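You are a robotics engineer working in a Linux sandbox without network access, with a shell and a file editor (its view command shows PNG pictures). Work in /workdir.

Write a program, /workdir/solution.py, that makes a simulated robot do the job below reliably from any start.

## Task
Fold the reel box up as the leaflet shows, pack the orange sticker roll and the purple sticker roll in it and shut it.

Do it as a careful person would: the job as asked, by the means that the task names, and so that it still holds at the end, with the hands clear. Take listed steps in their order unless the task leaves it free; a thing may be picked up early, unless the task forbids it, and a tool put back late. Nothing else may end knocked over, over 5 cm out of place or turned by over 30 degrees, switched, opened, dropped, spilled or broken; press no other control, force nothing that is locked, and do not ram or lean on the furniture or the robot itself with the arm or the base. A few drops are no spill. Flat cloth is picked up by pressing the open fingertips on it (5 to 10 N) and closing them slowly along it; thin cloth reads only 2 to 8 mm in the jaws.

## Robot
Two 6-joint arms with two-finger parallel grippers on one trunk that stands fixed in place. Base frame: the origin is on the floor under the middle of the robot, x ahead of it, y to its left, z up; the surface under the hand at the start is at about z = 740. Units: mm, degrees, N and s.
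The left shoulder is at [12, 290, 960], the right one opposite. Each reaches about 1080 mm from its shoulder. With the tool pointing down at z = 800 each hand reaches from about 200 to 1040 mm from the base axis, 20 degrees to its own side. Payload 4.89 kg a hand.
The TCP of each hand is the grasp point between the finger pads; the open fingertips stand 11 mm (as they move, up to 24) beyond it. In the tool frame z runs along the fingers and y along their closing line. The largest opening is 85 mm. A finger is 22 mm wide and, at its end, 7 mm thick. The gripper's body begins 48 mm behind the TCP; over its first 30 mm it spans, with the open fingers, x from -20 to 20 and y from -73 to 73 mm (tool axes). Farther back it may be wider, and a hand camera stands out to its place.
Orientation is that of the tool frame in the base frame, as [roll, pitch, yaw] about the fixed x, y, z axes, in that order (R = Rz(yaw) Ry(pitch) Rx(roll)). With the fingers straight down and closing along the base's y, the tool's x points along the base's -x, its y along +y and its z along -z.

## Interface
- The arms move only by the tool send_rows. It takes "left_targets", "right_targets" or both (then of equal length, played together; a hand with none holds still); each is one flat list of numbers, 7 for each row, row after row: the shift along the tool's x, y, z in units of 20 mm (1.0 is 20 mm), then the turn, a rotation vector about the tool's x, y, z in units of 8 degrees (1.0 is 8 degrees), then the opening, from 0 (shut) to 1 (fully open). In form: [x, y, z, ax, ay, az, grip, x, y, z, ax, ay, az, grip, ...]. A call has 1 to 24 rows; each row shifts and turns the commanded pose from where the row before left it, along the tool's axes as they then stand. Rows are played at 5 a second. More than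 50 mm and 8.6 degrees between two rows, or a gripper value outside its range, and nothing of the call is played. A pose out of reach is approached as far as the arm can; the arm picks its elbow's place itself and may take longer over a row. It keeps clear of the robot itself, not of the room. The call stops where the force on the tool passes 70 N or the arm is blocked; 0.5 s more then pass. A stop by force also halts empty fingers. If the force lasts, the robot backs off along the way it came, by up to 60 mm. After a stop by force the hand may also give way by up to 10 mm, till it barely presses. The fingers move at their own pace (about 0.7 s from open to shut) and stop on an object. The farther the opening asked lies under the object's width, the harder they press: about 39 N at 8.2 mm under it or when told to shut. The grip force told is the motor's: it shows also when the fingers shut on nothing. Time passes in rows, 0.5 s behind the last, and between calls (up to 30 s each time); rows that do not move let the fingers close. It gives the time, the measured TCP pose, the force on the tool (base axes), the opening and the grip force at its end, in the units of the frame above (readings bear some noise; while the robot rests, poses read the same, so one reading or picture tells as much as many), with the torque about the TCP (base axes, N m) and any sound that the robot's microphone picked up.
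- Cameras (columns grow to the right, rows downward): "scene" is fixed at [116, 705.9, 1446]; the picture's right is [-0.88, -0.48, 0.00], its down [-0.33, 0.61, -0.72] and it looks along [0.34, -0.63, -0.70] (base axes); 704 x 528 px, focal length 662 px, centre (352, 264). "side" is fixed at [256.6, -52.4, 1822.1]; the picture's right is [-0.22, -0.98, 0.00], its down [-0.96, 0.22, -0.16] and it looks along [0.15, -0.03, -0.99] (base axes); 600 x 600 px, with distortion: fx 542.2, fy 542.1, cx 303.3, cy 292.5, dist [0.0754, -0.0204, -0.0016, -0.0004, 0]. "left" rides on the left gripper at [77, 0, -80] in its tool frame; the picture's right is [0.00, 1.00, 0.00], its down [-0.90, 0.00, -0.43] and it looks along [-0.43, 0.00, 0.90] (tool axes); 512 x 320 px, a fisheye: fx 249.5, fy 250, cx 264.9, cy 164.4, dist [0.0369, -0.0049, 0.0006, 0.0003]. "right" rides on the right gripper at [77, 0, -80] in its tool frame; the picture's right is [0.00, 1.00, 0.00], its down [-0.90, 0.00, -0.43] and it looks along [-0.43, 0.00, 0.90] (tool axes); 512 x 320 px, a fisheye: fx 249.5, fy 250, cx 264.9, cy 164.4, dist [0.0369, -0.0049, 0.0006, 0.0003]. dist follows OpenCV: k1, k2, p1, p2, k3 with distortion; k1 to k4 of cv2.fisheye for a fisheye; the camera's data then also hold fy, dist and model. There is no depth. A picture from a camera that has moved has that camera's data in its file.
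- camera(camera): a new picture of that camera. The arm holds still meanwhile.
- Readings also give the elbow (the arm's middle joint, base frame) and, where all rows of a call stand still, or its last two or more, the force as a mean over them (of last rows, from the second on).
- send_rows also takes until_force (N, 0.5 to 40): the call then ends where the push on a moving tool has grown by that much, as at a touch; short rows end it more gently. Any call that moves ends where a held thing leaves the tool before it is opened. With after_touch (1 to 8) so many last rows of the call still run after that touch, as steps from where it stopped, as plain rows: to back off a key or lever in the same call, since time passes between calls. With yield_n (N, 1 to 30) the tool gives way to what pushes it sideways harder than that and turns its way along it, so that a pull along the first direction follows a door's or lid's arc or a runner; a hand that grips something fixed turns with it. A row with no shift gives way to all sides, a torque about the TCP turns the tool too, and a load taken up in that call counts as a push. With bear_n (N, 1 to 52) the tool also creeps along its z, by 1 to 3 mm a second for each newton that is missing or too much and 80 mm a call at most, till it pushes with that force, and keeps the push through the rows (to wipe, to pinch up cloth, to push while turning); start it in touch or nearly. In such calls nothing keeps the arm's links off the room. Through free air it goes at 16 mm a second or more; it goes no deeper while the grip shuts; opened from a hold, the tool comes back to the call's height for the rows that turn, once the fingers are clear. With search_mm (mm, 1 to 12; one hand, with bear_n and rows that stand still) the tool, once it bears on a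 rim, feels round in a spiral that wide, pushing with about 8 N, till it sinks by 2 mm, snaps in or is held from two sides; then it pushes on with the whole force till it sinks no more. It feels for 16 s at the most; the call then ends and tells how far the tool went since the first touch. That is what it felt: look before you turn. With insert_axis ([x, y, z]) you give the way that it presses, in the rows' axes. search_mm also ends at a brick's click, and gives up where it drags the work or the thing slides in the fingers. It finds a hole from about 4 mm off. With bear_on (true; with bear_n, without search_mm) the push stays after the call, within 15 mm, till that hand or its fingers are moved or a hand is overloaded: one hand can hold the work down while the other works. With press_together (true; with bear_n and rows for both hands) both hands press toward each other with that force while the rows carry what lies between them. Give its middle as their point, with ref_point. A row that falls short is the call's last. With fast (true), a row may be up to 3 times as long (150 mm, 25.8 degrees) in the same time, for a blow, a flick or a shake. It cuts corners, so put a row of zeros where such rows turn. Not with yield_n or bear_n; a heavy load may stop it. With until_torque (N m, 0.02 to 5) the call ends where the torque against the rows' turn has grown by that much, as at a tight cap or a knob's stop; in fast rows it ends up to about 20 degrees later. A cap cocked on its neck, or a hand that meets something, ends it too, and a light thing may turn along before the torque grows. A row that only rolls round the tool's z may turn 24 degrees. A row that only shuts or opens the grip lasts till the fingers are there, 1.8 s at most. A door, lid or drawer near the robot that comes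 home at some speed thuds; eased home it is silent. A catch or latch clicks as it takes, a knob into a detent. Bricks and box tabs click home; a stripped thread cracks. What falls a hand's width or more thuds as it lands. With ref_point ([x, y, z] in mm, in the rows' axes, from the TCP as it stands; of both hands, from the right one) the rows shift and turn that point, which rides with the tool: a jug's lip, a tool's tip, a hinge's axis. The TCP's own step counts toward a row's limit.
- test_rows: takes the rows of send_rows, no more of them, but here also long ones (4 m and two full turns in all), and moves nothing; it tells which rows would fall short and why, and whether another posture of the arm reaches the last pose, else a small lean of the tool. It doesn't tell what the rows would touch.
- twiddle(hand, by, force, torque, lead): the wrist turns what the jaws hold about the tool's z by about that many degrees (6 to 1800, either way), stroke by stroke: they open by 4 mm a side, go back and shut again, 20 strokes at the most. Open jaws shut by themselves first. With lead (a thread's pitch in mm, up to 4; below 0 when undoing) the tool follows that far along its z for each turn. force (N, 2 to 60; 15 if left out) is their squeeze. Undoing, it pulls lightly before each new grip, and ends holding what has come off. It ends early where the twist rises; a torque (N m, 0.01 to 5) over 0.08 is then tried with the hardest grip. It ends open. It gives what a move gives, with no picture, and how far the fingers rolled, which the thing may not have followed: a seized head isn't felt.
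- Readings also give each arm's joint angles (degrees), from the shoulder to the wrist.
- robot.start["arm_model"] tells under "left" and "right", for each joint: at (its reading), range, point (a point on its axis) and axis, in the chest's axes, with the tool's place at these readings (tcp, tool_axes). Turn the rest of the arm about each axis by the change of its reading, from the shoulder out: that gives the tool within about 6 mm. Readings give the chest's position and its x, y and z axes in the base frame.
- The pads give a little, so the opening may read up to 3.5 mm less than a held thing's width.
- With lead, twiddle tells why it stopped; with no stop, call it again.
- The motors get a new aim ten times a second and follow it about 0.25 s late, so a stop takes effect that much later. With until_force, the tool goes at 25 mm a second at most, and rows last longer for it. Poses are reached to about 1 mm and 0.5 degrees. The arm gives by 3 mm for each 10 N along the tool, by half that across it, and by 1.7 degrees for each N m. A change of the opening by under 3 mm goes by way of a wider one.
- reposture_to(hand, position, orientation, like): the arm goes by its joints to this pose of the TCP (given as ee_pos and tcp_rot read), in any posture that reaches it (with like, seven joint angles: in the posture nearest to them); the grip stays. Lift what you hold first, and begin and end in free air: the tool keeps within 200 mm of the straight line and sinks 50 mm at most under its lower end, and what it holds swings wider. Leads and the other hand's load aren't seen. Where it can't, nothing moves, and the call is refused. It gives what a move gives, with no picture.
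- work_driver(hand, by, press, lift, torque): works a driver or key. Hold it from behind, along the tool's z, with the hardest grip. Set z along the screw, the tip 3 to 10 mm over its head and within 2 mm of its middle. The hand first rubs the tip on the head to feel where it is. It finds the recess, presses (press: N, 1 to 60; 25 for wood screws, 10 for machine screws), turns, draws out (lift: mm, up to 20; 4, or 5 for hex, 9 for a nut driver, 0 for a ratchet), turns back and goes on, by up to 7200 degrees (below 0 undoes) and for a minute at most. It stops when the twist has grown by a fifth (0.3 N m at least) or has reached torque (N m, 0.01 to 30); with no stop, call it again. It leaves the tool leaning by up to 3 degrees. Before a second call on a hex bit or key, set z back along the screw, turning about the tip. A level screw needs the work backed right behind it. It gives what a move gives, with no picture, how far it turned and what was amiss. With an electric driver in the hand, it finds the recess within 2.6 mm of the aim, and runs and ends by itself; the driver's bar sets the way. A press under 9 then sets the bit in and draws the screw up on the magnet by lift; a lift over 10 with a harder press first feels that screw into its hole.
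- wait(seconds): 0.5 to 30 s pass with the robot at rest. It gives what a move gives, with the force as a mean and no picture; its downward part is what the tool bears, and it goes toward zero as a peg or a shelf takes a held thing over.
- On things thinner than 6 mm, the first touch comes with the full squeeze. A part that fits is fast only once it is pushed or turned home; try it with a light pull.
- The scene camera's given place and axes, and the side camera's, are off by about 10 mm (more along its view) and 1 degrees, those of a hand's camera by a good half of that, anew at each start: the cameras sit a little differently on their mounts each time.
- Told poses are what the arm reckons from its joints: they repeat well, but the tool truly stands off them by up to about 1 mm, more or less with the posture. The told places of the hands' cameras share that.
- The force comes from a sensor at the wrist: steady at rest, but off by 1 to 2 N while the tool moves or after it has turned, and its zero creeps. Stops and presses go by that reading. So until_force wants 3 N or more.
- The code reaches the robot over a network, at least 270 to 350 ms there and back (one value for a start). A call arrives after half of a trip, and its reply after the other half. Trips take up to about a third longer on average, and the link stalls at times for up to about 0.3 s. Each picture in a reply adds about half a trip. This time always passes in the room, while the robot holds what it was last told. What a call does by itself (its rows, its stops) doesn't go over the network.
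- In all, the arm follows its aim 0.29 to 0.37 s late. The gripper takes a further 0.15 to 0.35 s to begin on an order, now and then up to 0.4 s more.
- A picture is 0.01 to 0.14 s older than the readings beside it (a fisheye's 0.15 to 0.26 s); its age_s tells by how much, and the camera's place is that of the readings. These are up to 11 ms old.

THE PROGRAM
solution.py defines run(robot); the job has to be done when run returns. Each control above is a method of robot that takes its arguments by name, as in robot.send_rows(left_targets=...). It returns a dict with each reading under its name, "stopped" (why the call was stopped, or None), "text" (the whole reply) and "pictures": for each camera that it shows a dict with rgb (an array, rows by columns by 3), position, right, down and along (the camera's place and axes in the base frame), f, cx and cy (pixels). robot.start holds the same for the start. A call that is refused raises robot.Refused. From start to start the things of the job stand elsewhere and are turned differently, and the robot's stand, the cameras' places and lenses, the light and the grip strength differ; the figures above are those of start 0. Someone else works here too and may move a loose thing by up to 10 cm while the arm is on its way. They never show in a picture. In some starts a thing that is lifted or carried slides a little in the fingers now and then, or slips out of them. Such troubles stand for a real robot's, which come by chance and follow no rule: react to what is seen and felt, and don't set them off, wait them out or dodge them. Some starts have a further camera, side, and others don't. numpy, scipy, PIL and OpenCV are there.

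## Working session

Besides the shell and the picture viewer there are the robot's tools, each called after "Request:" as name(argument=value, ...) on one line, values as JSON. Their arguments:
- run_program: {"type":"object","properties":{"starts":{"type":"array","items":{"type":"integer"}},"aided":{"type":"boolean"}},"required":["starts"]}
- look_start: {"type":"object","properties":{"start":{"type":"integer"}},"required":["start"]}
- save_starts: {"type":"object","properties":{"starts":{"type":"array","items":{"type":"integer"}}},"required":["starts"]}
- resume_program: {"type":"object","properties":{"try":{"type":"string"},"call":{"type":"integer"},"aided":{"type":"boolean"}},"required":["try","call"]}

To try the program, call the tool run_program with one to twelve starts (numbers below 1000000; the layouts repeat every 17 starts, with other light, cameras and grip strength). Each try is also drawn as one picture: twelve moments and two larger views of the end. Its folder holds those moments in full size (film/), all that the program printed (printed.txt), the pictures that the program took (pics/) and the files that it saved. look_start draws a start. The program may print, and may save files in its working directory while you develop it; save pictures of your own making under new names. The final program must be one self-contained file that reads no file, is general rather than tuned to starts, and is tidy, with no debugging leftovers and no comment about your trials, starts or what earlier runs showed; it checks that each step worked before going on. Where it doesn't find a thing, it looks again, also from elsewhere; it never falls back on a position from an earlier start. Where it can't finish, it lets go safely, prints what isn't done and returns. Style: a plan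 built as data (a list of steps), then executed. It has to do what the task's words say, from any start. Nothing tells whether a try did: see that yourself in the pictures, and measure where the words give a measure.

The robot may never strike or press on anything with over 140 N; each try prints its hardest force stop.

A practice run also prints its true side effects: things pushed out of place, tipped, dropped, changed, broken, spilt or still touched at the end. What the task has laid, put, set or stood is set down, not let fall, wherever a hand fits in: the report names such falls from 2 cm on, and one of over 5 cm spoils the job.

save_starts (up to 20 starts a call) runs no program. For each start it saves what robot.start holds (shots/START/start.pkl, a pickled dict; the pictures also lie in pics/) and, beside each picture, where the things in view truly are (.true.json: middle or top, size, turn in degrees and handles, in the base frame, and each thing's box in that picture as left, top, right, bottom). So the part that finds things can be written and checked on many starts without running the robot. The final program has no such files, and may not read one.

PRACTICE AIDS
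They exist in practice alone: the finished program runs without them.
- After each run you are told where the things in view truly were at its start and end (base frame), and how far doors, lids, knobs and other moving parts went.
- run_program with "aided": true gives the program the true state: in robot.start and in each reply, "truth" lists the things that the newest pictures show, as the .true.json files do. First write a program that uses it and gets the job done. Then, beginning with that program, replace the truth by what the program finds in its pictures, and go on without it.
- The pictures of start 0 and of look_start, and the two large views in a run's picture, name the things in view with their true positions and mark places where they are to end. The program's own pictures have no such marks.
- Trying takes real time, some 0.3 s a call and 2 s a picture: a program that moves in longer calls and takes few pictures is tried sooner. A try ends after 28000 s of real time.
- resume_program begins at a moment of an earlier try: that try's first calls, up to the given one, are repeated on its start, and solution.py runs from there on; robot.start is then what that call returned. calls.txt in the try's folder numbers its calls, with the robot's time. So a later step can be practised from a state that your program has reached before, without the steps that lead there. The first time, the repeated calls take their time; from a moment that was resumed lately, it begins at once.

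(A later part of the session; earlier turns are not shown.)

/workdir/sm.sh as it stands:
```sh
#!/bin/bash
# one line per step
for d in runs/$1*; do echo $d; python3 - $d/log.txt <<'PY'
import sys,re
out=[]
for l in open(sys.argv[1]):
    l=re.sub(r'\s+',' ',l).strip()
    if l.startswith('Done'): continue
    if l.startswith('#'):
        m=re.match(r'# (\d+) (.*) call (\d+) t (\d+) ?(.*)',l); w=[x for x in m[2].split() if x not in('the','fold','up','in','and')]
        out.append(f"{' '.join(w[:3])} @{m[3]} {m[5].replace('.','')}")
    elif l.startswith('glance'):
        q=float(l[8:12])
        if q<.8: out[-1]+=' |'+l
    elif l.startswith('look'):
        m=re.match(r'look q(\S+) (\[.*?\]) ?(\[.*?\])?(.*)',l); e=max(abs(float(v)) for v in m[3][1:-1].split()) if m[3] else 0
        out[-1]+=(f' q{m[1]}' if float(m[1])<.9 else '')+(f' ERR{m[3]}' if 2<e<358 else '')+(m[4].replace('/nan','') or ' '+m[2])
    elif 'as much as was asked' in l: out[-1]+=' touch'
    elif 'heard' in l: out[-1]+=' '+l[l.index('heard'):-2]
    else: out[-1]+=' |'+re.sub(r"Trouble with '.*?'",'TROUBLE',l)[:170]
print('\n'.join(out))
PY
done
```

```bash
cd /workdir; ./sm.sh 057 | grep -E "^runs|\||ERR| q0|^lift" | cut -c1-200
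```

```text
runs/057_start34
near side @45 [-15] |slide lid 71 [328.5 63.9 -16.7] -> [388.5 83.9 -11.7] [388.2 84.7 -11.9] ns=95/95 nfe=-42/-42 nbe=-42/-42
lift front wall @160 [51] fw=21/21
lift back wall @179 [45] bw=8/8 l=-3/-2
lift back wall @201 [45] bw=18/18 l=-3/-2
lift back wall @223 [45] bw=20/20 l=-2/-2
far wing @281 [-18] |slide lid 73 [401.7 87.2 -17.7] -> [381.7 87.2 -12.7] [381. 88.3 -13.2] fw=96/95 bw=42/38 l=-6/-0
pack orange roll @331  |glance q0.38 [-0.1 7.6 -2.6] |TROUBLE: the box has moved touch [372.1 100.9 -19.9]
shut lid @394 [103] |low agreement 0.26 [380.6 108.7 -26.3] {'back wall': 48, 'lid': 69, 'flap': 22} |low agreement 0.27 [372.2 115.7 -16.5] {'back wall': 76, 'lid': 39, 'flap': 24} |low agreement 0.4
runs/057_start38
far front ear @97 [-41] |slide lid 76 [732.4 169.3 -61.5] -> [652.4 119.3 -26.5] [652.6 120.3 -26.8] ffe=90/92 fs=85/84
lift front wall @160 [51] fw=23/21
lift back wall @180 [34] bw=19/17 l=-4/-2
lift back wall @202 [38] bw=21/19 l=-4/-2
lift back wall @223 [42] bw=22/21 l=-3/-2
stand back wall @245 [-40] |slide lid 73 [664.5 121. -34.3] -> [644.5 121. -29.3] [644.7 120.8 -29.5] bw=40/40 l=-0/-0 f=8/8
pack orange roll @331  |glance q0.00 [ 0. -0. 0.] |TROUBLE: the box has moved touch |low agreement 0.52 [674.3 146.3 -31.2] {} ERR[ 3.4 5.2 -0.4] [694.4 179.2 -31.4]
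pack orange roll @356  |glance q0.01 [ 1. -2.1 -1.4] |TROUBLE: the box has moved touch |low agreement 0.52 [724.3 202.8 -32.4] {} ERR[4.3 6.3 0.3] [745.3 235.3 -32.7]
pack orange roll @381  |TEXT 401 850.7 ['right hand out of reach, approached as far as the arm can: row 19 (row 19: joint 3 at its end (1 is at the shoulder); short by 12.0 mm and 2.0 degrees)'] |glan
pack orange roll @415  |TEXT 435 914.9 ['right hand out of reach, approached as far as the arm can: row 20 (row 20: joint 3 at its end (1 is at the shoulder); short by 14.0 mm and 3.0 degrees)'] |glan
pack orange roll @449  |TEXT 469 981.2 ['right hand out of reach, approached as far as the arm can: row 22 (row 22: joint 3 at its end (1 is at the shoulder); short by 24.0 mm and 0.0 degrees)'] |TEXT
runs/057_start39
lift front wall @144 [51] fw=22/22
lift back wall @166 [45] bw=17/17 l=-3/-2
lift back wall @187 [45] bw=20/20 l=-2/-2
lift back wall @209 [45] bw=22/22 l=-2/-2
stand back wall @232 [-183] |slide lid 73 [706.7 160.4 -49.6] -> [636.7 150.4 -29.6] [637.4 151. -29.8] bw=40/40 l=-0/-0 f=8/7
pack orange roll @318  |glance q0.05 [3.8 6.4 0.4] |TROUBLE: the box has moved touch [659.6 159.8 -22.4]
pack orange roll @341  touch ERR[ 2.1 3. -0.3] [663.1 162. -21.3]
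pack purple roll @362  touch ERR[ 2.3 3.2 -0.3] [663.3 162.2 -21.3]
shut lid @383 [68] |low agreement 0.25 [663.8 178.5 -16.9] {'back wall': 75, 'lid': 40, 'flap': 24} |low agreement 0.2 [664.2 179.9 -16.7] {'back wall': 75, 'lid': 44, 'flap': 6} |low agreement 0.43 [
shut lid @440 [142] |low agreement 0.25 [599.7 23.3 -16.7] {'back wall': 59, 'lid': 56, 'flap': 24} |low agreement 0.27 [604.1 28.2 -18.2] {'back wall': 79, 'lid': 36, 'flap': 25} |low agreement 0.47 
shut lid @497 [53] |glance q0.79 [0.1 2.1 0.3] |low agreement 0.77 [ 539.5 -140.9 -202.2] {'back wall': 25, 'lid': -12, 'flap': 87} |low agreement 0.77 [ 539.6 -140.9 -202.2] {'back wall': 27, 'lid': 
shut lid @524 [52] |glance q0.68 [-0.2 1.2 0.3] |low agreement 0.77 [ 539.5 -140.8 -202.2] {'back wall': 19, 'lid': -1, 'flap': 87} |low agreement 0.77 [ 539.6 -140.7 -202.2] {'back wall': 26, 'lid': 
shut lid @551 [52] |glance q0.64 [-0. 1.5 0.4] |low agreement 0.78 [ 539.6 -140.8 -202.2] {'back wall': 21, 'lid': -2, 'flap': 87} |low agreement 0.78 [ 539.6 -140.8 -202.2] {'back wall': 26, 'lid': -
runs/057_start40
far back ear @109 [-14] |slide front 76 [ 731.2 92.6 -169.7] -> [ 711.2 72.6 -169.7] [ 710.7 73.3 -170.2] fbe=89/89 fs=86/85
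lift front wall @159 [27] fw=22/22
lift back wall @179 [15] bw=18/17 l=-3/-2
lift back wall @204 [19] bw=20/20 l=-2/-2
lift back wall @228 [25] bw=23/22 l=-2/-2
shut lid @365 [51] |low agreement 0.22 [ 729.5 66. -153.3] {'back wall': 62, 'lid': 54, 'flap': 25} |low agreement 0.19 [ 717.7 59. -165.6] {'back wall': 73, 'lid': 43, 'flap': 20} |low agreement 0.39
shut lid @409 [85] |low agreement 0.25 [ 659.8 218. -166.6] {'back wall': 52, 'lid': 64, 'flap': 26} |low agreement 0.19 [ 662.3 215.9 -165.5] {'back wall': 71, 'lid': 47, 'flap': 17} |low agreement 0
shut lid @466 [-8] |slide lid 73 [585.2 445.4 18.7] -> [575.2 425.4 8.7] |glance q0.76 [ 2.2 -1.7 0.8] |low agreement 0.79 [572.8 426.5 8.9] {} q0.79 ERR[-12.2 63.5 179.9] [572.8 426.5 8.9] |TROUBLE: 
shut lid @489 [36] |TROUBLE: the box has moved |low agreement 0.8 [573. 425.8 9. ] {'back wall': 49, 'lid': 122, 'flap': 87} |low agreement 0.8 [573. 425.8 9. ] {'back wall': 49, 'lid': 122, 'flap': 8
shut lid @497 [36] |slide lid 73 [573. 425.8 9. ] -> [573. 405.8 4. ] |glance q0.77 [2.1 2.3 1.6] |low agreement 0.77 [572.8 406.9 2.3] {} q0.77 ERR[ -5.2 63.9 178.3] [572.8 406.9 2.3] |TROUBLE: the b
runs/057_start45
far side @46 [-5] |slide lid -71 [398.8 117.7 -9.6] -> [378.8 97.7 -9.6] [379.3 97.8 -9.8] fs=95/95 ffe=-42/-42 fbe=-42/-42
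lift front wall @159 [51] fw=22/22
lift back wall @179 [29] bw=11/10 l=-4/-2
lift back wall @201 [32] bw=18/18 l=-2/-2
lift back wall @224 [35] bw=21/20 l=-2/-2
near wing @265 [-5] |slide lid 73 [385.1 102.5 -18. ] -> [405.1 82.5 -3. ] [405.8 82.9 -3.1] nw=96/96 bw=39/38 l=-1/-0
pack orange roll @333  |glance q0.57 [ 0.1 -5.5 -0.1] touch [411. 76.4 -2.5]
pack purple roll @354  |glance q0.71 [-0.3 -1.8 0. ] touch [411. 76.6 -2.5]
shut lid @375 [91] |low agreement 0.26 [405.3 85.8 2.1] {'back wall': 72, 'lid': 42, 'flap': 25} |low agreement 0.26 [405.8 90.5 1.9] {'back wall': 76, 'lid': 39, 'flap': 24} |low agreement 0.52 [405.
shut lid @419 [75] |glance q0.69 [ 0.5 -1.3 0.1] |low agreement 0.27 [398. -79.8 4. ] {'back wall': 60, 'lid': 56, 'flap': 22} |low agreement 0.24 [399.1 -77.3 3.2] {'back wall': 75, 'lid': 40, 'flap'
```

```bash
cd /workdir && cat src/h_plan.py
```

```text
# -------------------------------------------------------------------------- plan

TOUCH = 3.0


def holding(role, x, y, z=-10, lean=(0, 0.45), camera_side=None):
    """Shut fingers that press the box down, the hand leaning to its own side."""
    return Stance(role, (x, y, z), (lean[0], -lean[1] * OWN_SIDE[role][1], -1), camera_side or OWN_SIDE[role])


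def steadying(role):
    """Open fingers that press down the flat end of the blank on the hand's own side."""
    way = OWN_SIDE[role][1]
    return Stance(role, (0, 220 if role == "lid" else -155, -7), (0, -0.3 * way, -1), OWN_SIDE[role], FULL)


def side_step(side):
    sign = SIGN[side]
    ways = [(Stance(role, (137 * sign, 0, TOUCH)), holding(OTHER[role], -40 * sign, 0, -10, (0.2 * sign, 0.45), TO_ROBOT),
             Stance(role, (45 * sign, 0, 36))) for role in ("front", "lid")]
    ears = {f"{side} {end} ear": (-80, -35, 30) for end in ("front", "back")}
    return Step("sides", f"fold up the {side} side", fold_up, (f"{side} side", 167, 10), ways,
                {f"{side} side": (80, 91, 110), **ears})


def ear_step(side, end):
    way = 1 if end == "back" else -1
    ways = [(Stance(role, (126 * SIGN[side], 116 * way, 25)), steadying(OTHER[role]),
             Stance(role, ear_spot(side, way, 20))) for role in (("lid", "front") if way > 0 else ("front",))]
    return Step("ears", f"fold in the {side} {end} ear", fold_ear, (side, way), ways,
                {f"{side} {end} ear": (70, 90, 140), f"{side} side": (60, 86, 110)})


def square_step(side):
    ways = [(Stance(role, (112 * SIGN[side], 0, 35)), steadying(OTHER[role])) for role in ("front", "lid")]
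    return Step("squaring", f"set the {side} side upright", square_side, (side,), ways, {f"{side} side": (84, 91, 105)})


def lift_step(wall, role, top, folds):
    end = OWN_SIDE[role][1]
    ways = [(Stance(role, *at_wall_edge(sign, end, 0, -4, TOUCH)),
             holding(OTHER[role], -20 * sign, 45 * end, -10, (0.2 * sign, 0.3)),
             Stance(role, *at_wall_edge(sign, end, top))) for sign in (1, -1)]
    return Step("lifting", f"lift the {wall} off the table", lift_wall, (top,), ways, folds)


def wing_step(side):
    way = (Stance("lid", *at_flap(38, 4, 40, 90)), Stance("front", *by_wing(side, WING + 15, 10)),
           Stance("lid", *at_flap(38, 4, 0, -20)))
    return Step("wings", f"fold in the {side} wing", fold_wing, (side,), [way],
                {f"{side} wing": (85, 93, 115), "back wall": (20, 38, 70), "lid": (-15, 0, 35)})


PLAN = [
    Step("survey", "find the blank and the rolls", find_things),
    side_step("far"),
    side_step("near"),
    ear_step("far", "front"),
    ear_step("near", "front"),
    ear_step("far", "back"),
    ear_step("near", "back"),
    square_step("far"),
    square_step("near"),
    lift_step("front wall", "front", 54, {"front wall": (14, 22, 95)}),
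    Step("front wall", "fold up the front wall", raise_front, (),
         [(Stance("front", (0, -198, 5), DOWN, TO_FRONT), holding("lid", 0, 30))],
         {"front wall": (35, 52, 95), "wall top": (10, 40, 100), "inner wall": (-25, 5, 60)}),
    Step("inner wall", "roll the inner wall over and click its tabs in", roll_over, (),
         [(Stance("front", *astride(-210, 65, 20)), holding("lid", 0, 30))],
         {"front wall": (82, 90, 100), "wall top": (60, 90, 130), "inner wall": (60, 90, 130)}),
    lift_step("back wall", "lid", 66, {"back wall": (8, 18, 70), "lid": (-20, -3, 20)}),
    Step("back wall", "stand the back wall up", raise_back, (),
         [(Stance("lid", *at_flap(18, 24, 40, 90)), holding("front", 0, 10, -7), Stance("lid", *at_flap(88, 15, 0)))],
         {"back wall": (26, 38, 70), "lid": (-15, 0, 35), "flap": (-20, 0, 30)}),
    wing_step("far"),
    wing_step("near"),
    Step("flap", "fold in the flap", fold_flap, (),
         [(Stance("lid", *at_flap(38, 4, 40, 90)), holding("front", 0, 0, -7), Stance("lid", *at_flap(38, 95, 0)))],
         {"flap": (35, 50, 80), "back wall": (20, 38, 70), "lid": (-15, 0, 35)}),
    Step("orange", "pack the orange roll", pack, ("orange",)),
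    Step("purple", "pack the purple roll", pack, ("purple",)),
    Step("lid", "shut the lid", shut, (),
         [(Stance("lid", (0, 330, 200), (0, -0.5, -0.87), TO_LID),
           Stance("front", (0, -76.5, 40), (0, 0.35, -1), TO_FRONT), Stance("lid", *behind_lid(50, 130, 45, 47, 40)))],
         {"back wall": (80, 89, 100), "lid": (82, 93, 105), "flap": (0, 87, 180)}),
]
ATTEMPTS = 5


def run(robot):
    """Work through the plan; of the steps of one stage, those that have room go first."""
    job, steps = Job(robot), list(PLAN)
    while steps:
        peers = [step for step in steps if step.stage == steps[0].stage]
        if len(peers) > 1:
            steps[:len(peers)] = sorted(peers, key=lambda step: -min(job.margin(step)[0], 0))
        for attempt in range(ATTEMPTS):
            try:
                if attempt and job.room and job.room.clear is not None:
                    job.look({name: job.box.folds[name] for name in steps[0].folds})
                job.perform(steps, 12 * attempt)
                print("Done:", steps.pop(0).name)
                break
            except (Trouble, robot.Refused) as trouble:
                print(f"Trouble with '{steps[0].name}': {trouble}")
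                job.let_go()
        else:
            print("Not done:", "; ".join(step.name for step in steps))
            return
    print("The box is folded, packed and shut.")
```

```bash
cd /workdir && cat src/a_core.py src/b_box.py
```

```text
"""Fold the reel box from its flat blank, pack two sticker rolls in it and shut it.

Lengths are in mm, angles in degrees, forces in N.  The box frame has its origin on
the table under the middle of the base panel: x points to the side away from the
robot, y toward the lid and z up.  The lid hand is the one on the lid's side, the
front hand the other.
"""
import re
from collections import Counter, namedtuple
from contextlib import suppress

import cv2
import numpy as np
from scipy.optimize import least_squares
from scipy.spatial.transform import Rotation

TABLE = 740.0
HANDS = ("left", "right")
SHOULDER = {"left": np.array([60.0, 420.0]), "right": np.array([60.0, -420.0])}
SHOULDER_Z, UPPER_ARM, FOREARM, NEAREST = 960.0, 425.0, 392.0, 275.0
WRIST, WRIST_ASIDE, WRIST_AHEAD = 266.0, 134.0, 100.0
DOWN, TO_ROBOT, TO_LID, TO_FRONT = (0, 0, -1), (-1, 0, 0), (0, 1, 0), (0, -1, 0)
FULL = 85.0
ROW_UNITS = np.array([20, 20, 20, 8, 8, 8])
Pose = namedtuple("Pose", "place axes opening")


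class Trouble(Exception):
    """A step has not gone as planned."""


def cs(angle):
    return np.cos(np.radians(angle)), np.sin(np.radians(angle))


def unit(vector):
    return vector / np.linalg.norm(vector, axis=-1, keepdims=True)


def turn(axis, angle):
    return Rotation.from_rotvec(unit(axis) * np.radians(angle)).as_matrix()


def tip_reach(opening):
    """How far the fingertips stand beyond the TCP at this opening."""
    return np.sqrt(57.5 ** 2 - (opening / 2 - 5.7) ** 2) - 33


def tool_pose(tip, along=DOWN, camera_side=TO_ROBOT, opening=0.0):
    """The pose that puts the middle between the fingertips at tip (base frame)."""
    z = unit(along)
    x = unit(camera_side - z * np.dot(camera_side, z))
    return Pose(np.asarray(tip, float) - z * tip_reach(opening),
                np.column_stack([x, np.cross(z, x), z]), opening)


def tip_of(pose):
    return pose.place + pose.axes[:, 2] * tip_reach(pose.opening)


def change(start, end):
    """The shift and the turn from one pose to another, in the axes of the first."""
    return np.concatenate([(end.place - start.place) @ start.axes,
                           Rotation.from_matrix(start.axes.T @ end.axes).as_rotvec(degrees=True)])


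def between(start, end, share):
    spin = Rotation.from_rotvec(share * change(start, end)[3:], degrees=True).as_matrix()
    return Pose(start.place + share * (end.place - start.place), start.axes @ spin, end.opening)


def arm_joints(hand, tips, along):
    """The shoulder, the wrist's bend, its middle and the elbow's axis, for a tool along that way at tips."""
    side, wrist = 1 if hand == "left" else -1, tips - WRIST * np.asarray(along)
    x, y = (wrist[..., :2] - SHOULDER[hand]).T
    heading = np.arctan2(y, x) + side * np.arcsin(WRIST_ASIDE / np.maximum(np.hypot(x, y), WRIST_ASIDE))
    across = np.stack([-np.sin(heading), np.cos(heading), 0 * heading], axis=-1)
    shoulder = (*SHOULDER[hand], SHOULDER_Z) - side * WRIST_ASIDE * across
    return shoulder, wrist - WRIST_AHEAD * unit(np.cross(along, across)), wrist, across


def reach_margin(hand, tips, along):
    """How far inside the arm's reach these fingertip places lie, for a tool along that way."""
    shoulder, bend, wrist, _ = arm_joints(hand, tips, along)
    return np.min([np.linalg.norm(wrist[..., :2] - SHOULDER[hand], axis=-1) - NEAREST, wrist[..., 0] - 200,
                   UPPER_ARM + FOREARM - np.linalg.norm(bend - shoulder, axis=-1)], axis=0)


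def arm_line(hand, tips, along, camera_side):
    """Points along an arm for each of many tool poses: two on the hand, then the wrist, three on the upper arm."""
    shoulder, bend, wrist, across = arm_joints(hand, tips, along)
    outward = across if hand == "left" else -across
    length = np.linalg.norm(bend - shoulder, axis=1, keepdims=True)
    cos = np.minimum((UPPER_ARM ** 2 - FOREARM ** 2 + length ** 2) / (2 * length * UPPER_ARM), 1)
    to_elbow = unit(bend - shoulder) * cos + np.cross(unit(bend - shoulder), across) * np.sqrt(1 - cos ** 2)
    forearm = bend + WRIST_ASIDE * outward
    return np.array([tips - 104 * along, tips - 104 * along + 60 * camera_side, wrist + 60 * along,
                     *np.linspace(wrist, bend, 3), *np.linspace(bend, forearm, 3)[1:],
                     forearm - 70 * np.cross(across, (0, 0, 1)),
                     *(shoulder - 16 * outward + reach * to_elbow for reach in (0, 100, 200))])


def arm_gap(one, other):
    """How much room two such arms leave between them; the hands themselves may come close."""
    radii = np.repeat([55, 61, 85], [2, 7, 3])
    needed = np.add.outer(radii, radii)
    needed[:2, :-3] = needed[:-3, :2] = 0
    return np.min(np.linalg.norm(one[:, None] - other, axis=-1) - needed[..., None], axis=(0, 1))


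def within_reach(hand, tip):
    """The place nearest to tip, at its height, that the hand reaches with ease."""
    out = tip[:2] - SHOULDER[hand]
    farthest = np.sqrt((UPPER_ARM + FOREARM - 20) ** 2 - (tip[2] + WRIST - SHOULDER_Z) ** 2) + WRIST_AHEAD
    x, y = SHOULDER[hand] + unit(out) * np.clip(np.linalg.norm(out), NEAREST + 25, farthest)
    return np.array([max(x, 260), y, tip[2]])


# ------------------------------------------------------------------------- arms

class Arms:
    """Plays absolute poses as the robot's relative rows and keeps its readings."""

    def __init__(self, robot):
        self.robot = robot
        self.reading = robot.start
        self.clicks = 0
        self.aim = {hand: self.measured(hand, min(self.width(hand), FULL)) for hand in HANDS}

    def measured(self, hand, opening):
        axes = Rotation.from_euler("xyz", self.reading[hand + "_tcp_rot"], degrees=True)
        return Pose(np.array(self.reading[hand + "_ee_pos"], float), axes.as_matrix(), opening)

    def width(self, hand):
        return self.reading[hand + "_grip_width"]

    def holds(self, hand):
        return self.width(hand) > 1.5 and self.reading[hand + "_grasp_force"] > 5

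    def force(self, hand):
        return np.array(self.reading[hand + "_force"], float)

    def tip(self, hand):
        return tip_of(self.measured(hand, self.width(hand)))

    def adopt(self, hand, share=1.0):
        """Count further rows from where the hand is measured to be, wholly or in part."""
        self.aim[hand] = between(self.aim[hand], self.measured(hand, self.aim[hand].opening), share)

    def shifted(self, hand, shift=(0, 0, 0), opening=None):
        aim = self.aim[hand]
        return Pose(aim.place + shift, aim.axes, aim.opening if opening is None else opening)

    def wait(self, seconds):
        self.reading = self.robot.wait(seconds=seconds)

    def picture(self, camera):
        return self.robot.camera(camera=camera)["pictures"][camera]

    def stations(self, paths, step, swing):
        """The hands' poses, row by row, on their way through the paths in time with each other."""
        stations, last = [], self.aim
        for i in range(max(map(len, paths.values()))):
            goal = {hand: path[min(i, len(path) - 1)] for hand, path in paths.items()}
            sizes = [np.linalg.norm(np.reshape(change(last[hand], goal[hand]), (2, 3)), axis=1) / (step, swing)
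                     for hand in paths]
            count = max(int(np.ceil(np.max(sizes) - 1e-6)), 1)
            stations += [{hand: between(last[hand], goal[hand], k / count) for hand in paths}
                         for k in range(1, count + 1)]
            last = goal
        return stations

    def move(self, paths, step=40, swing=8, **options):
        """Play the paths; tell whether a touch that was asked for has ended them."""
        stations = self.stations(paths, step, swing)
        while stations:
            batch, targets = stations[:24], {}
            for hand in paths:
                poses = [self.aim[hand]] + [station[hand] for station in batch]
                targets[hand + "_targets"] = [
                    float(value) for start, end in zip(poses, poses[1:])
                    for value in (*change(start, end) / ROW_UNITS, end.opening / FULL)]
            self.reading = self.robot.send_rows(**targets, **options)
            self.clicks += self.reading["text"].count("click")
            why = self.reading["stopped"]
            if not why:
                self.aim.update(batch[-1])
                stations = stations[24:]
                if "leant on" in self.reading["text"]:
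                    raise Trouble("an arm touches something")
                continue
            row = re.search(r"row (\d+)", why)
            done = min(int(row[1]), len(batch)) - 1 if row else 0
            reached = {**self.aim, **batch[done]}
            self.aim = {hand: self.measured(hand, reached[hand].opening) for hand in HANDS}
            if "left the tool" in why and any(hand + " hand" in why and reached[hand].opening for hand in paths):
                stations = self.stations({hand: [station[hand] for station in stations[done:]] for hand in paths},
                                         step, swing)
            elif "as was asked" in why:
                return True
            else:
                raise Trouble(why)
        return False

    def travel(self, paths):
        """Move through free air and come to rest; tell whether the hands have arrived."""
        for _ in range(3):
            self.move(paths)
            self.wait(0.5)
            astray = {hand: path[-1:] for hand, path in paths.items() if self.astray(hand)}
            for hand in paths:
                self.adopt(hand, 1.0 if hand in astray else 0.5)
            if not astray:
                return True
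            paths = astray
        return False

    def astray(self, hand):
        miss = change(self.aim[hand], self.measured(hand, 0))
        return np.linalg.norm(miss[:3]) > 3 or np.linalg.norm(miss[3:]) > 1.7


# -------------------------------------------------------------------------- box

Panel = namedtuple("Panel", "parent crease out outline")
HALF_CARD = 1.5
SIDE_X, EAR_Y, WING_X = 74.1, 75.7, 69.5
FRONT_Y, BACK_Y, LID_Y, FLAP_Y = -79.2, 79.0, 127.0, 275.0
WALL, LID, WING, FLAP = 48.0, FLAP_Y - LID_Y, 39.9, 39.7
WALL_TOP_Y = -75.7


def blank_panels():
    """The flat blank: each panel's parent, a point of its crease, its way out and its outline."""
    def whole(*half):
        return [*half, *((-x, y) for x, y in reversed(half))]

    panels = {
        "base": Panel(None, (0, 0), (0, 1), whole((SIDE_X, FRONT_Y), (SIDE_X, BACK_Y))),
        "front wall": Panel("base", (0, FRONT_Y), (0, -1), whole((74, FRONT_Y), (74, -127.2))),
        "wall top": Panel("front wall", (0, -127.2), (0, -1), whole((71, -127.2), (71, -134.1))),
        "inner wall": Panel("wall top", (0, -134.1), (0, -1), whole(
            (71, -134.1), (68.5, -180), (56, -180), (55, -182.9), (25, -182.9), (24, -180))),
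        "back wall": Panel("base", (0, BACK_Y), (0, 1), whole((74, BACK_Y), (74, LID_Y))),
        "lid": Panel("back wall", (0, LID_Y), (0, 1), whole((70.9, LID_Y), (70.9, FLAP_Y))),
        "flap": Panel("lid", (0, FLAP_Y), (0, 1), whole((65, FLAP_Y), (53, FLAP_Y + FLAP))),
    }
    halves = {
        "side": ("base", (SIDE_X, 0), (1, 0),
                 [(SIDE_X, -EAR_Y), (122, -EAR_Y), (122, EAR_Y), (SIDE_X, EAR_Y)]),
        "front ear": ("{} side", (98, -EAR_Y), (0, -1),
                      [(75.7, -EAR_Y), (120.1, -EAR_Y), (120.1, -118), (109.2, -135.7), (75.7, -135.7)]),
        "back ear": ("{} side", (98, EAR_Y), (0, 1),
                     [(75.7, EAR_Y), (120.1, EAR_Y), (120.1, 113), (109.2, 130.9), (75.7, 130.9)]),
        "wing": ("lid", (WING_X, 210), (1, 0),
                 [(WING_X, 132), (92, 144.5), (109.4, 177), (109.4, 253.5), (WING_X, 268)]),
    }
    for side, sign in (("far", 1), ("near", -1)):
        for name, (parent, *points, outline) in halves.items():
            crease, out, *outline = [(sign * x, y) for x, y in points + outline]
            panels[f"{side} {name}"] = Panel(parent.format(side), crease, out, outline)
    return panels


def rim_samples(outline, spacing=6):
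    """Points along an outline in the card's middle plane, and the way it runs at each."""
    corners = np.column_stack([outline, np.full(len(outline), HALF_CARD)])
    points, ways = [], []
    for start, end in zip(corners, np.roll(corners, -1, axis=0)):
        count = int(np.ceil(np.linalg.norm(end - start) / spacing))
        points += [start + (end - start) * k / count for k in range(count)]
        ways += [np.zeros(3)] + [unit(end - start)] * (count - 1)
    return np.array(points), np.array(ways)


PANELS = blank_panels()
RIMS = {name: rim_samples(panel.outline) for name, panel in PANELS.items()}
RIM_ENDS = np.cumsum([len(points) for points, _ in RIMS.values()])[:-1]


class Box:
    """Where the box lies (x, y, yaw) and how far each of its creases is folded."""

    def __init__(self, place, folds=None):
        self.place = np.array(place, float)
        self.folds = {**dict.fromkeys(PANELS, 0.0), **(folds or {})}
        self.mirror = 1 if cs(self.place[2])[0] >= 0 else -1
        self.origin = np.array([*self.place[:2], TABLE])
        self.axes = turn((0, 0, 1), self.place[2]) * (self.mirror, 1, 1)
        self.hands = dict(zip(("lid", "front"), HANDS[::self.mirror]))

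    def at(self, place):
        return Box(place, self.folds)

    def folded(self, folds):
        return Box(self.place, {**self.folds, **folds})

    def point(self, local):
        return self.origin + np.asarray(local, float) @ self.axes.T

    def local(self, point):
        return (point - self.origin) @ self.axes

    def tool(self, tip, along=DOWN, camera_side=TO_ROBOT, opening=0.0):
        return tool_pose(self.point(tip), self.axes @ along, self.axes @ camera_side, opening)

    def rim(self):
        """The edge samples of all panels, their directions and their panels' normals."""
        frames, points, ways, normals = {None: (self.axes, self.origin)}, [], [], []
        for name, panel in PANELS.items():
            axes, origin = frames[panel.parent]
            if self.folds[name]:
                fold = turn((panel.out[1], -panel.out[0], 0), self.folds[name])
                crease = np.array([*panel.crease, HALF_CARD])
                axes, origin = axes @ fold, origin + axes @ (crease - fold @ crease)
            frames[name] = axes, origin
            points.append(origin + RIMS[name][0] @ axes.T)
            ways.append(RIMS[name][1] @ axes.T)
            normals.append(np.broadcast_to(axes[:, 2], ways[-1].shape))
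        return np.vstack(points), np.vstack(ways), np.vstack(normals)
```

```bash
cd /workdir && cat src/c_see.py src/d_room.py
```

```text
# ----------------------------------------------------------------------- seeing

class Camera:
    """What is learnt about a hand's camera: its colour cast and how it sits on its mount."""

    def __init__(self):
        self.table_tint = None
        self.mount = np.zeros(6)


def greenest_tint(tints):
    """The tint round which the greenest pixels cluster."""
    pale = tints.sum(axis=1)
    tint = np.median(tints[pale <= np.percentile(pale, 8)], axis=0)
    for _ in range(3):
        tint = np.median(tints[np.linalg.norm(tints - tint, axis=1) < 0.08], axis=0)
    return tint


class View:
    """A picture of a hand's camera, with its pixels sorted by colour."""

    def __init__(self, picture, camera):
        self.camera, self.picture = camera, picture
        rgb = cv2.GaussianBlur(picture["rgb"].astype(np.float32), (0, 0), 0.8) + 4
        tint = np.log(rgb[..., ::2] / rgb[..., 1:2])
        lit = rgb.max(axis=2) > 38
        if camera.table_tint is None:
            camera.table_tint = greenest_tint(tint[lit])
        red, blue = np.moveaxis(tint - camera.table_tint, 2, 0)
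        red = np.where(rgb[..., 0] > 253, np.maximum(red, 0.6), red)
        self.table = lit & (red < 0.12) & (blue < 0.15) & (red + blue < 0.2)
        self.rolls = {"orange": lit & (red > 0.55) & (blue < -0.36),
                      "purple": lit & (red > 0.35) & (blue > 0.4)}
        self.card = lit & (red > 0.26) & (blue < -0.02) & ~self.rolls["orange"]
        self.evidence = self.card.astype(np.float32) - self.table
        self.warmth = rgb[..., 0] - rgb[..., 1] * np.float32(np.exp(camera.table_tint[0] + 0.19))

    def project(self, points):
        shot, mount = self.picture, self.camera.mount
        axes = np.column_stack([shot["right"], shot["down"], shot["along"]])
        seen = ((points - np.asarray(shot["position"])) @ axes - mount[:3]) \
            @ Rotation.from_rotvec(mount[3:], degrees=True).as_matrix()
        radius = np.hypot(seen[..., 0], seen[..., 1]) + 1e-9
        angle = np.minimum(np.arctan2(radius, seen[..., 2]), 1.6)
        scale = angle * np.polyval([*shot["dist"][::-1], 1], angle ** 2) / radius
        return seen[..., :2] * scale[..., None] * (shot["f"], shot["fy"]) + (shot["cx"], shot["cy"])

    def silhouette(self, rim_points):
        mask = np.zeros(self.card.shape, np.uint8)
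        for outline in np.split(np.int32(self.project(rim_points) * 8), RIM_ENDS):
            cv2.fillPoly(mask, [outline], 1, shift=3)
        return mask

    def edges(self, box, reach):
        """Pair the box's outline against the table with edges seen within reach pixels.

        Gives the samples' indices, the card faces they lie on, the outward directions,
        the pixels seen, and how many samples the picture speaks against.
        """
        points, ways, normals = box.rim()
        mask, centre = self.silhouette(points), self.project(points)
        across = (self.project(points + ways) - centre)[:, ::-1] * (1, -1)
        index = np.tile(np.flatnonzero(np.linalg.norm(across, axis=1) > 0.2), 2)
        out = across[index] / np.linalg.norm(across[index], axis=1)[:, None]
        out[len(index) // 2:] *= -1
        thickness = self.project(points + normals * HALF_CARD)[index] - centre[index]
        face = np.sign(np.sum(thickness * out, axis=1))[:, None]
        start = centre[index] + face * thickness

        def profile(image, steps):
            return sample(image, start[:, None] + out[:, None] * np.reshape(steps, (1, -1, 1)))

        outline = profile(mask.astype(np.float32), [1.8, 3, 5]).max(axis=1) < 0.3
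        index, face, out, start = index[outline], face[outline], out[outline], start[outline]
        steps = np.arange(-reach - 4, reach + 5)
        kind, warmth = profile(self.evidence, steps), profile(self.warmth, steps)
        slope = warmth[:, 2:-4] - warmth[:, 4:-2]
        valid = (kind[:, 1:-7] + kind[:, :-8] > 1) & (kind[:, 7:-1] + kind[:, 8:] < -1)
        best = np.argmax(valid * slope[:, 1:-1] / (1 + (steps[4:-4] / reach) ** 2), axis=1)
        before, peak, after = (slope[np.arange(len(best)), best + k] for k in range(3))
        found = valid[np.arange(len(best)), best] & (2 * peak > before + after)
        offset = best - reach + np.clip(
            (after - before) / np.maximum(4 * peak - 2 * before - 2 * after, 1e-3), -1, 1)
        against = (kind[:, reach] < -0.5) | (kind[:, -reach - 1] > 0.5)
        seen = start + out * offset[:, None]
        return index[found], face[found], out[found], seen[found], int(against.sum())


def sample(image, pixels):
    if not pixels.size:
        return np.zeros(pixels.shape[:-1])
    return cv2.remap(image, pixels.astype(np.float32), None, cv2.INTER_LINEAR)


def overlap(views, box):
    """Card pixels less table pixels within the box's silhouette."""
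    points = box.rim()[0]
    return sum(np.vdot(view.silhouette(points), view.evidence) for view in views)


def climb(score, start, steps, rounds=4):
    """Pattern search for the highest score, with steps that halve."""
    best, top = np.array(start, float), score(start)
    for step in np.outer(0.5 ** np.arange(rounds), steps):
        for _ in range(12):
            tries = best + np.vstack([np.diag(step), -np.diag(step)])
            scores = [score(values) for values in tries]
            if max(scores) <= top:
                break
            best, top = tries[np.argmax(scores)], max(scores)
    return best, top


def fit_edges(views, box, creases=(), cameras=(), reaches=(10, 5, 3), trust=20.0):
    """Fit the box's place, the given creases and the given cameras' mounts to the edges seen.

    Gives the box and the share of its outline that agrees with the pictures.
    """
    prior = np.concatenate([box.place, [box.folds[name] for name in creases],
                            np.zeros(6 * len(cameras))])
    spread = np.concatenate([[trust, trust, trust / 2], np.full(len(creases), 15),
                             np.tile([5, 5, 5, 0.6, 0.6, 0.6], len(cameras))])
    values = np.concatenate([prior[:3 + len(creases)], *(camera.mount for camera in cameras)])

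    def apply(guess):
        for camera, mount in zip(cameras, guess[3 + len(creases):].reshape(-1, 6)):
            camera.mount = mount
        return box.at(guess[:3]).folded(dict(zip(creases, guess[3:])))

    def misses(guess):
        points, _, normals = apply(guess).rim()
        return np.concatenate([
            np.sum((view.project(points[index] + face * normals[index] * HALF_CARD) - seen) * out, axis=1)
            for view, (index, face, out, seen, _) in zip(views, pairs)])

    def cost(guess):
        miss = misses(guess) / (reach / 4)
        return np.concatenate([np.sign(miss) * np.sqrt(np.log1p(miss ** 2)) / 2, (guess - prior) / spread])

    for reach in reaches:
        pairs = [view.edges(apply(values), reach) for view in views]
        values = least_squares(cost, values, x_scale=spread, max_nfev=25).x
    agreeing = np.sum(np.abs(misses(values)) < 1.6)
    return apply(values), agreeing / (agreeing + sum(pair[-1] for pair in pairs) + 5)


def measure(views, box, creases):
    """Find how far the given creases are folded, starting from what the box expects."""
    box, _ = fit_edges(views, box)
    for name in [*creases, *creases[:-1]]:
        trials = {box.folded({name: box.folds[name] + angle}): abs(angle) for angle in range(-120, 61, 6)}
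        box = max(trials, key=lambda trial: overlap(views, trial) - 0.6 * trials[trial]
                  - 300 * max(TABLE - trial.rim()[0][:, 2].min(), 0))
    return fit_edges(views, box, creases, reaches=(7, 4, 3))


# -------------------------------------------------------------------------- room

CELL, CORNER = 3.0, np.array([100.0, -800.0])
GRID = np.stack([*np.meshgrid(np.arange(CORNER[0], 1300, CELL), np.arange(CORNER[1], 1000, CELL),
                              indexing="ij"), np.full((400, 600), TABLE)], axis=-1)
TABLE_THICKNESS, ROLL_RADIUS, ROLL_HEIGHT = 30.0, 27.0, 20.0


def disc(radius):
    return cv2.getStructuringElement(cv2.MORPH_ELLIPSE, (2 * round(radius / CELL) + 1,) * 2)


def on_grid(mask, pixels):
    return np.uint8(sample(mask.astype(np.float32), pixels) > 0.5)


def blobs(mask):
    """The outer contours of a mask's patches, the largest first."""
    contours, _ = cv2.findContours(mask, cv2.RETR_EXTERNAL, cv2.CHAIN_APPROX_NONE)
    return sorted(contours, key=cv2.contourArea, reverse=True)


def middle(contour):
    moments = cv2.moments(contour)
    return CORNER + CELL * np.array([moments["m01"], moments["m10"]]) / moments["m00"]


def distance_to(mask):
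    return cv2.distanceTransform(np.uint8(mask == 0), cv2.DIST_L2, 5) * CELL


def look_up(field, points):
    cell = np.int32(np.round((points[..., :2] - CORNER) / CELL))
    return field[np.clip(cell[..., 0], 0, field.shape[0] - 1), np.clip(cell[..., 1], 0, field.shape[1] - 1)]


class Room:
    """A map of the table top: how far each place is from its edge and from what stands on it."""

    def __init__(self, views):
        bare, solid, card, rolls = np.zeros((4, *GRID.shape[:2]), np.uint8)
        for view in views:
            pixels = view.project(GRID)
            green = cv2.morphologyEx(on_grid(view.table, pixels), cv2.MORPH_OPEN, disc(6))
            bare |= green
            solid |= green & on_grid(view.table, view.project(GRID - (0, 0, TABLE_THICKNESS)))
            card |= on_grid(view.card, pixels)
            rolls |= on_grid(view.rolls["orange"] | view.rolls["purple"], pixels)
        patches = [patch for patch in blobs(solid) if cv2.contourArea(patch) * CELL ** 2 > 10000]
        if not patches:
            raise Trouble("the table is not in sight")
        self.top = cv2.fillConvexPoly(np.zeros_like(bare), cv2.convexHull(np.vstack(patches)), 1)
        self.card = cv2.morphologyEx(card & self.top & (1 - bare), cv2.MORPH_OPEN, disc(20))
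        self.unknown = self.top & (1 - bare) & (1 - cv2.dilate(rolls, disc(15)))
        self.inside = distance_to(1 - self.top) - distance_to(self.top)
        self.clear = None

    def mark_obstacles(self, box):
        """Whatever hides the table, apart from the box and the rolls, is an obstacle."""
        covered = np.zeros_like(self.top)
        for outline in np.split((box.rim()[0][:, 1::-1] - CORNER[::-1]) / CELL, RIM_ENDS):
            cv2.fillPoly(covered, [np.int32(outline)], 1)
        hidden = self.unknown & (1 - cv2.dilate(covered, disc(9)))
        self.clear = distance_to(cv2.morphologyEx(hidden, cv2.MORPH_OPEN, disc(15)))


def find_roll(views, colour, room):
    """The middle of the roll of that colour, from the view that shows it best, or None."""
    found = []
    for view in views:
        mask = on_grid(view.rolls[colour], view.project(GRID + (0, 0, ROLL_HEIGHT / 2)))
        for blob in blobs(cv2.morphologyEx(mask, cv2.MORPH_CLOSE, disc(6)))[:6]:
            hull = cv2.convexHull(blob)
            size = np.sqrt(cv2.contourArea(hull) / np.pi) * CELL
            roundness = size / (cv2.minEnclosingCircle(hull)[1] * CELL)
            if 0.75 < size / ROLL_RADIUS < 1.4 and roundness > 0.7 and look_up(room.inside, middle(hull)) > 0:
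                found.append((roundness, middle(hull)))
    return max(found, key=lambda entry: entry[0])[1] if found else None


def find_box(views, box, room):
    """The place at which the box, folded as it is, best covers the card that is seen."""
    patches = blobs(room.card)
    if not patches:
        raise Trouble("no card is in sight")
    centre = box.at((0, 0, 0)).rim()[0].mean(axis=0)

    def placed(values):
        return box.at((*(values[:2] - (turn((0, 0, 1), values[2]) @ centre)[:2]), values[2]))

    def score(values):
        return overlap(views, placed(values))

    starts = sorted(((*middle(patches[0]), yaw) for yaw in range(-180, 180, 15)), key=score)[-6:]
    return placed(max((climb(score, start, (24, 24, 8)) for start in starts), key=lambda found: found[1])[0])
```

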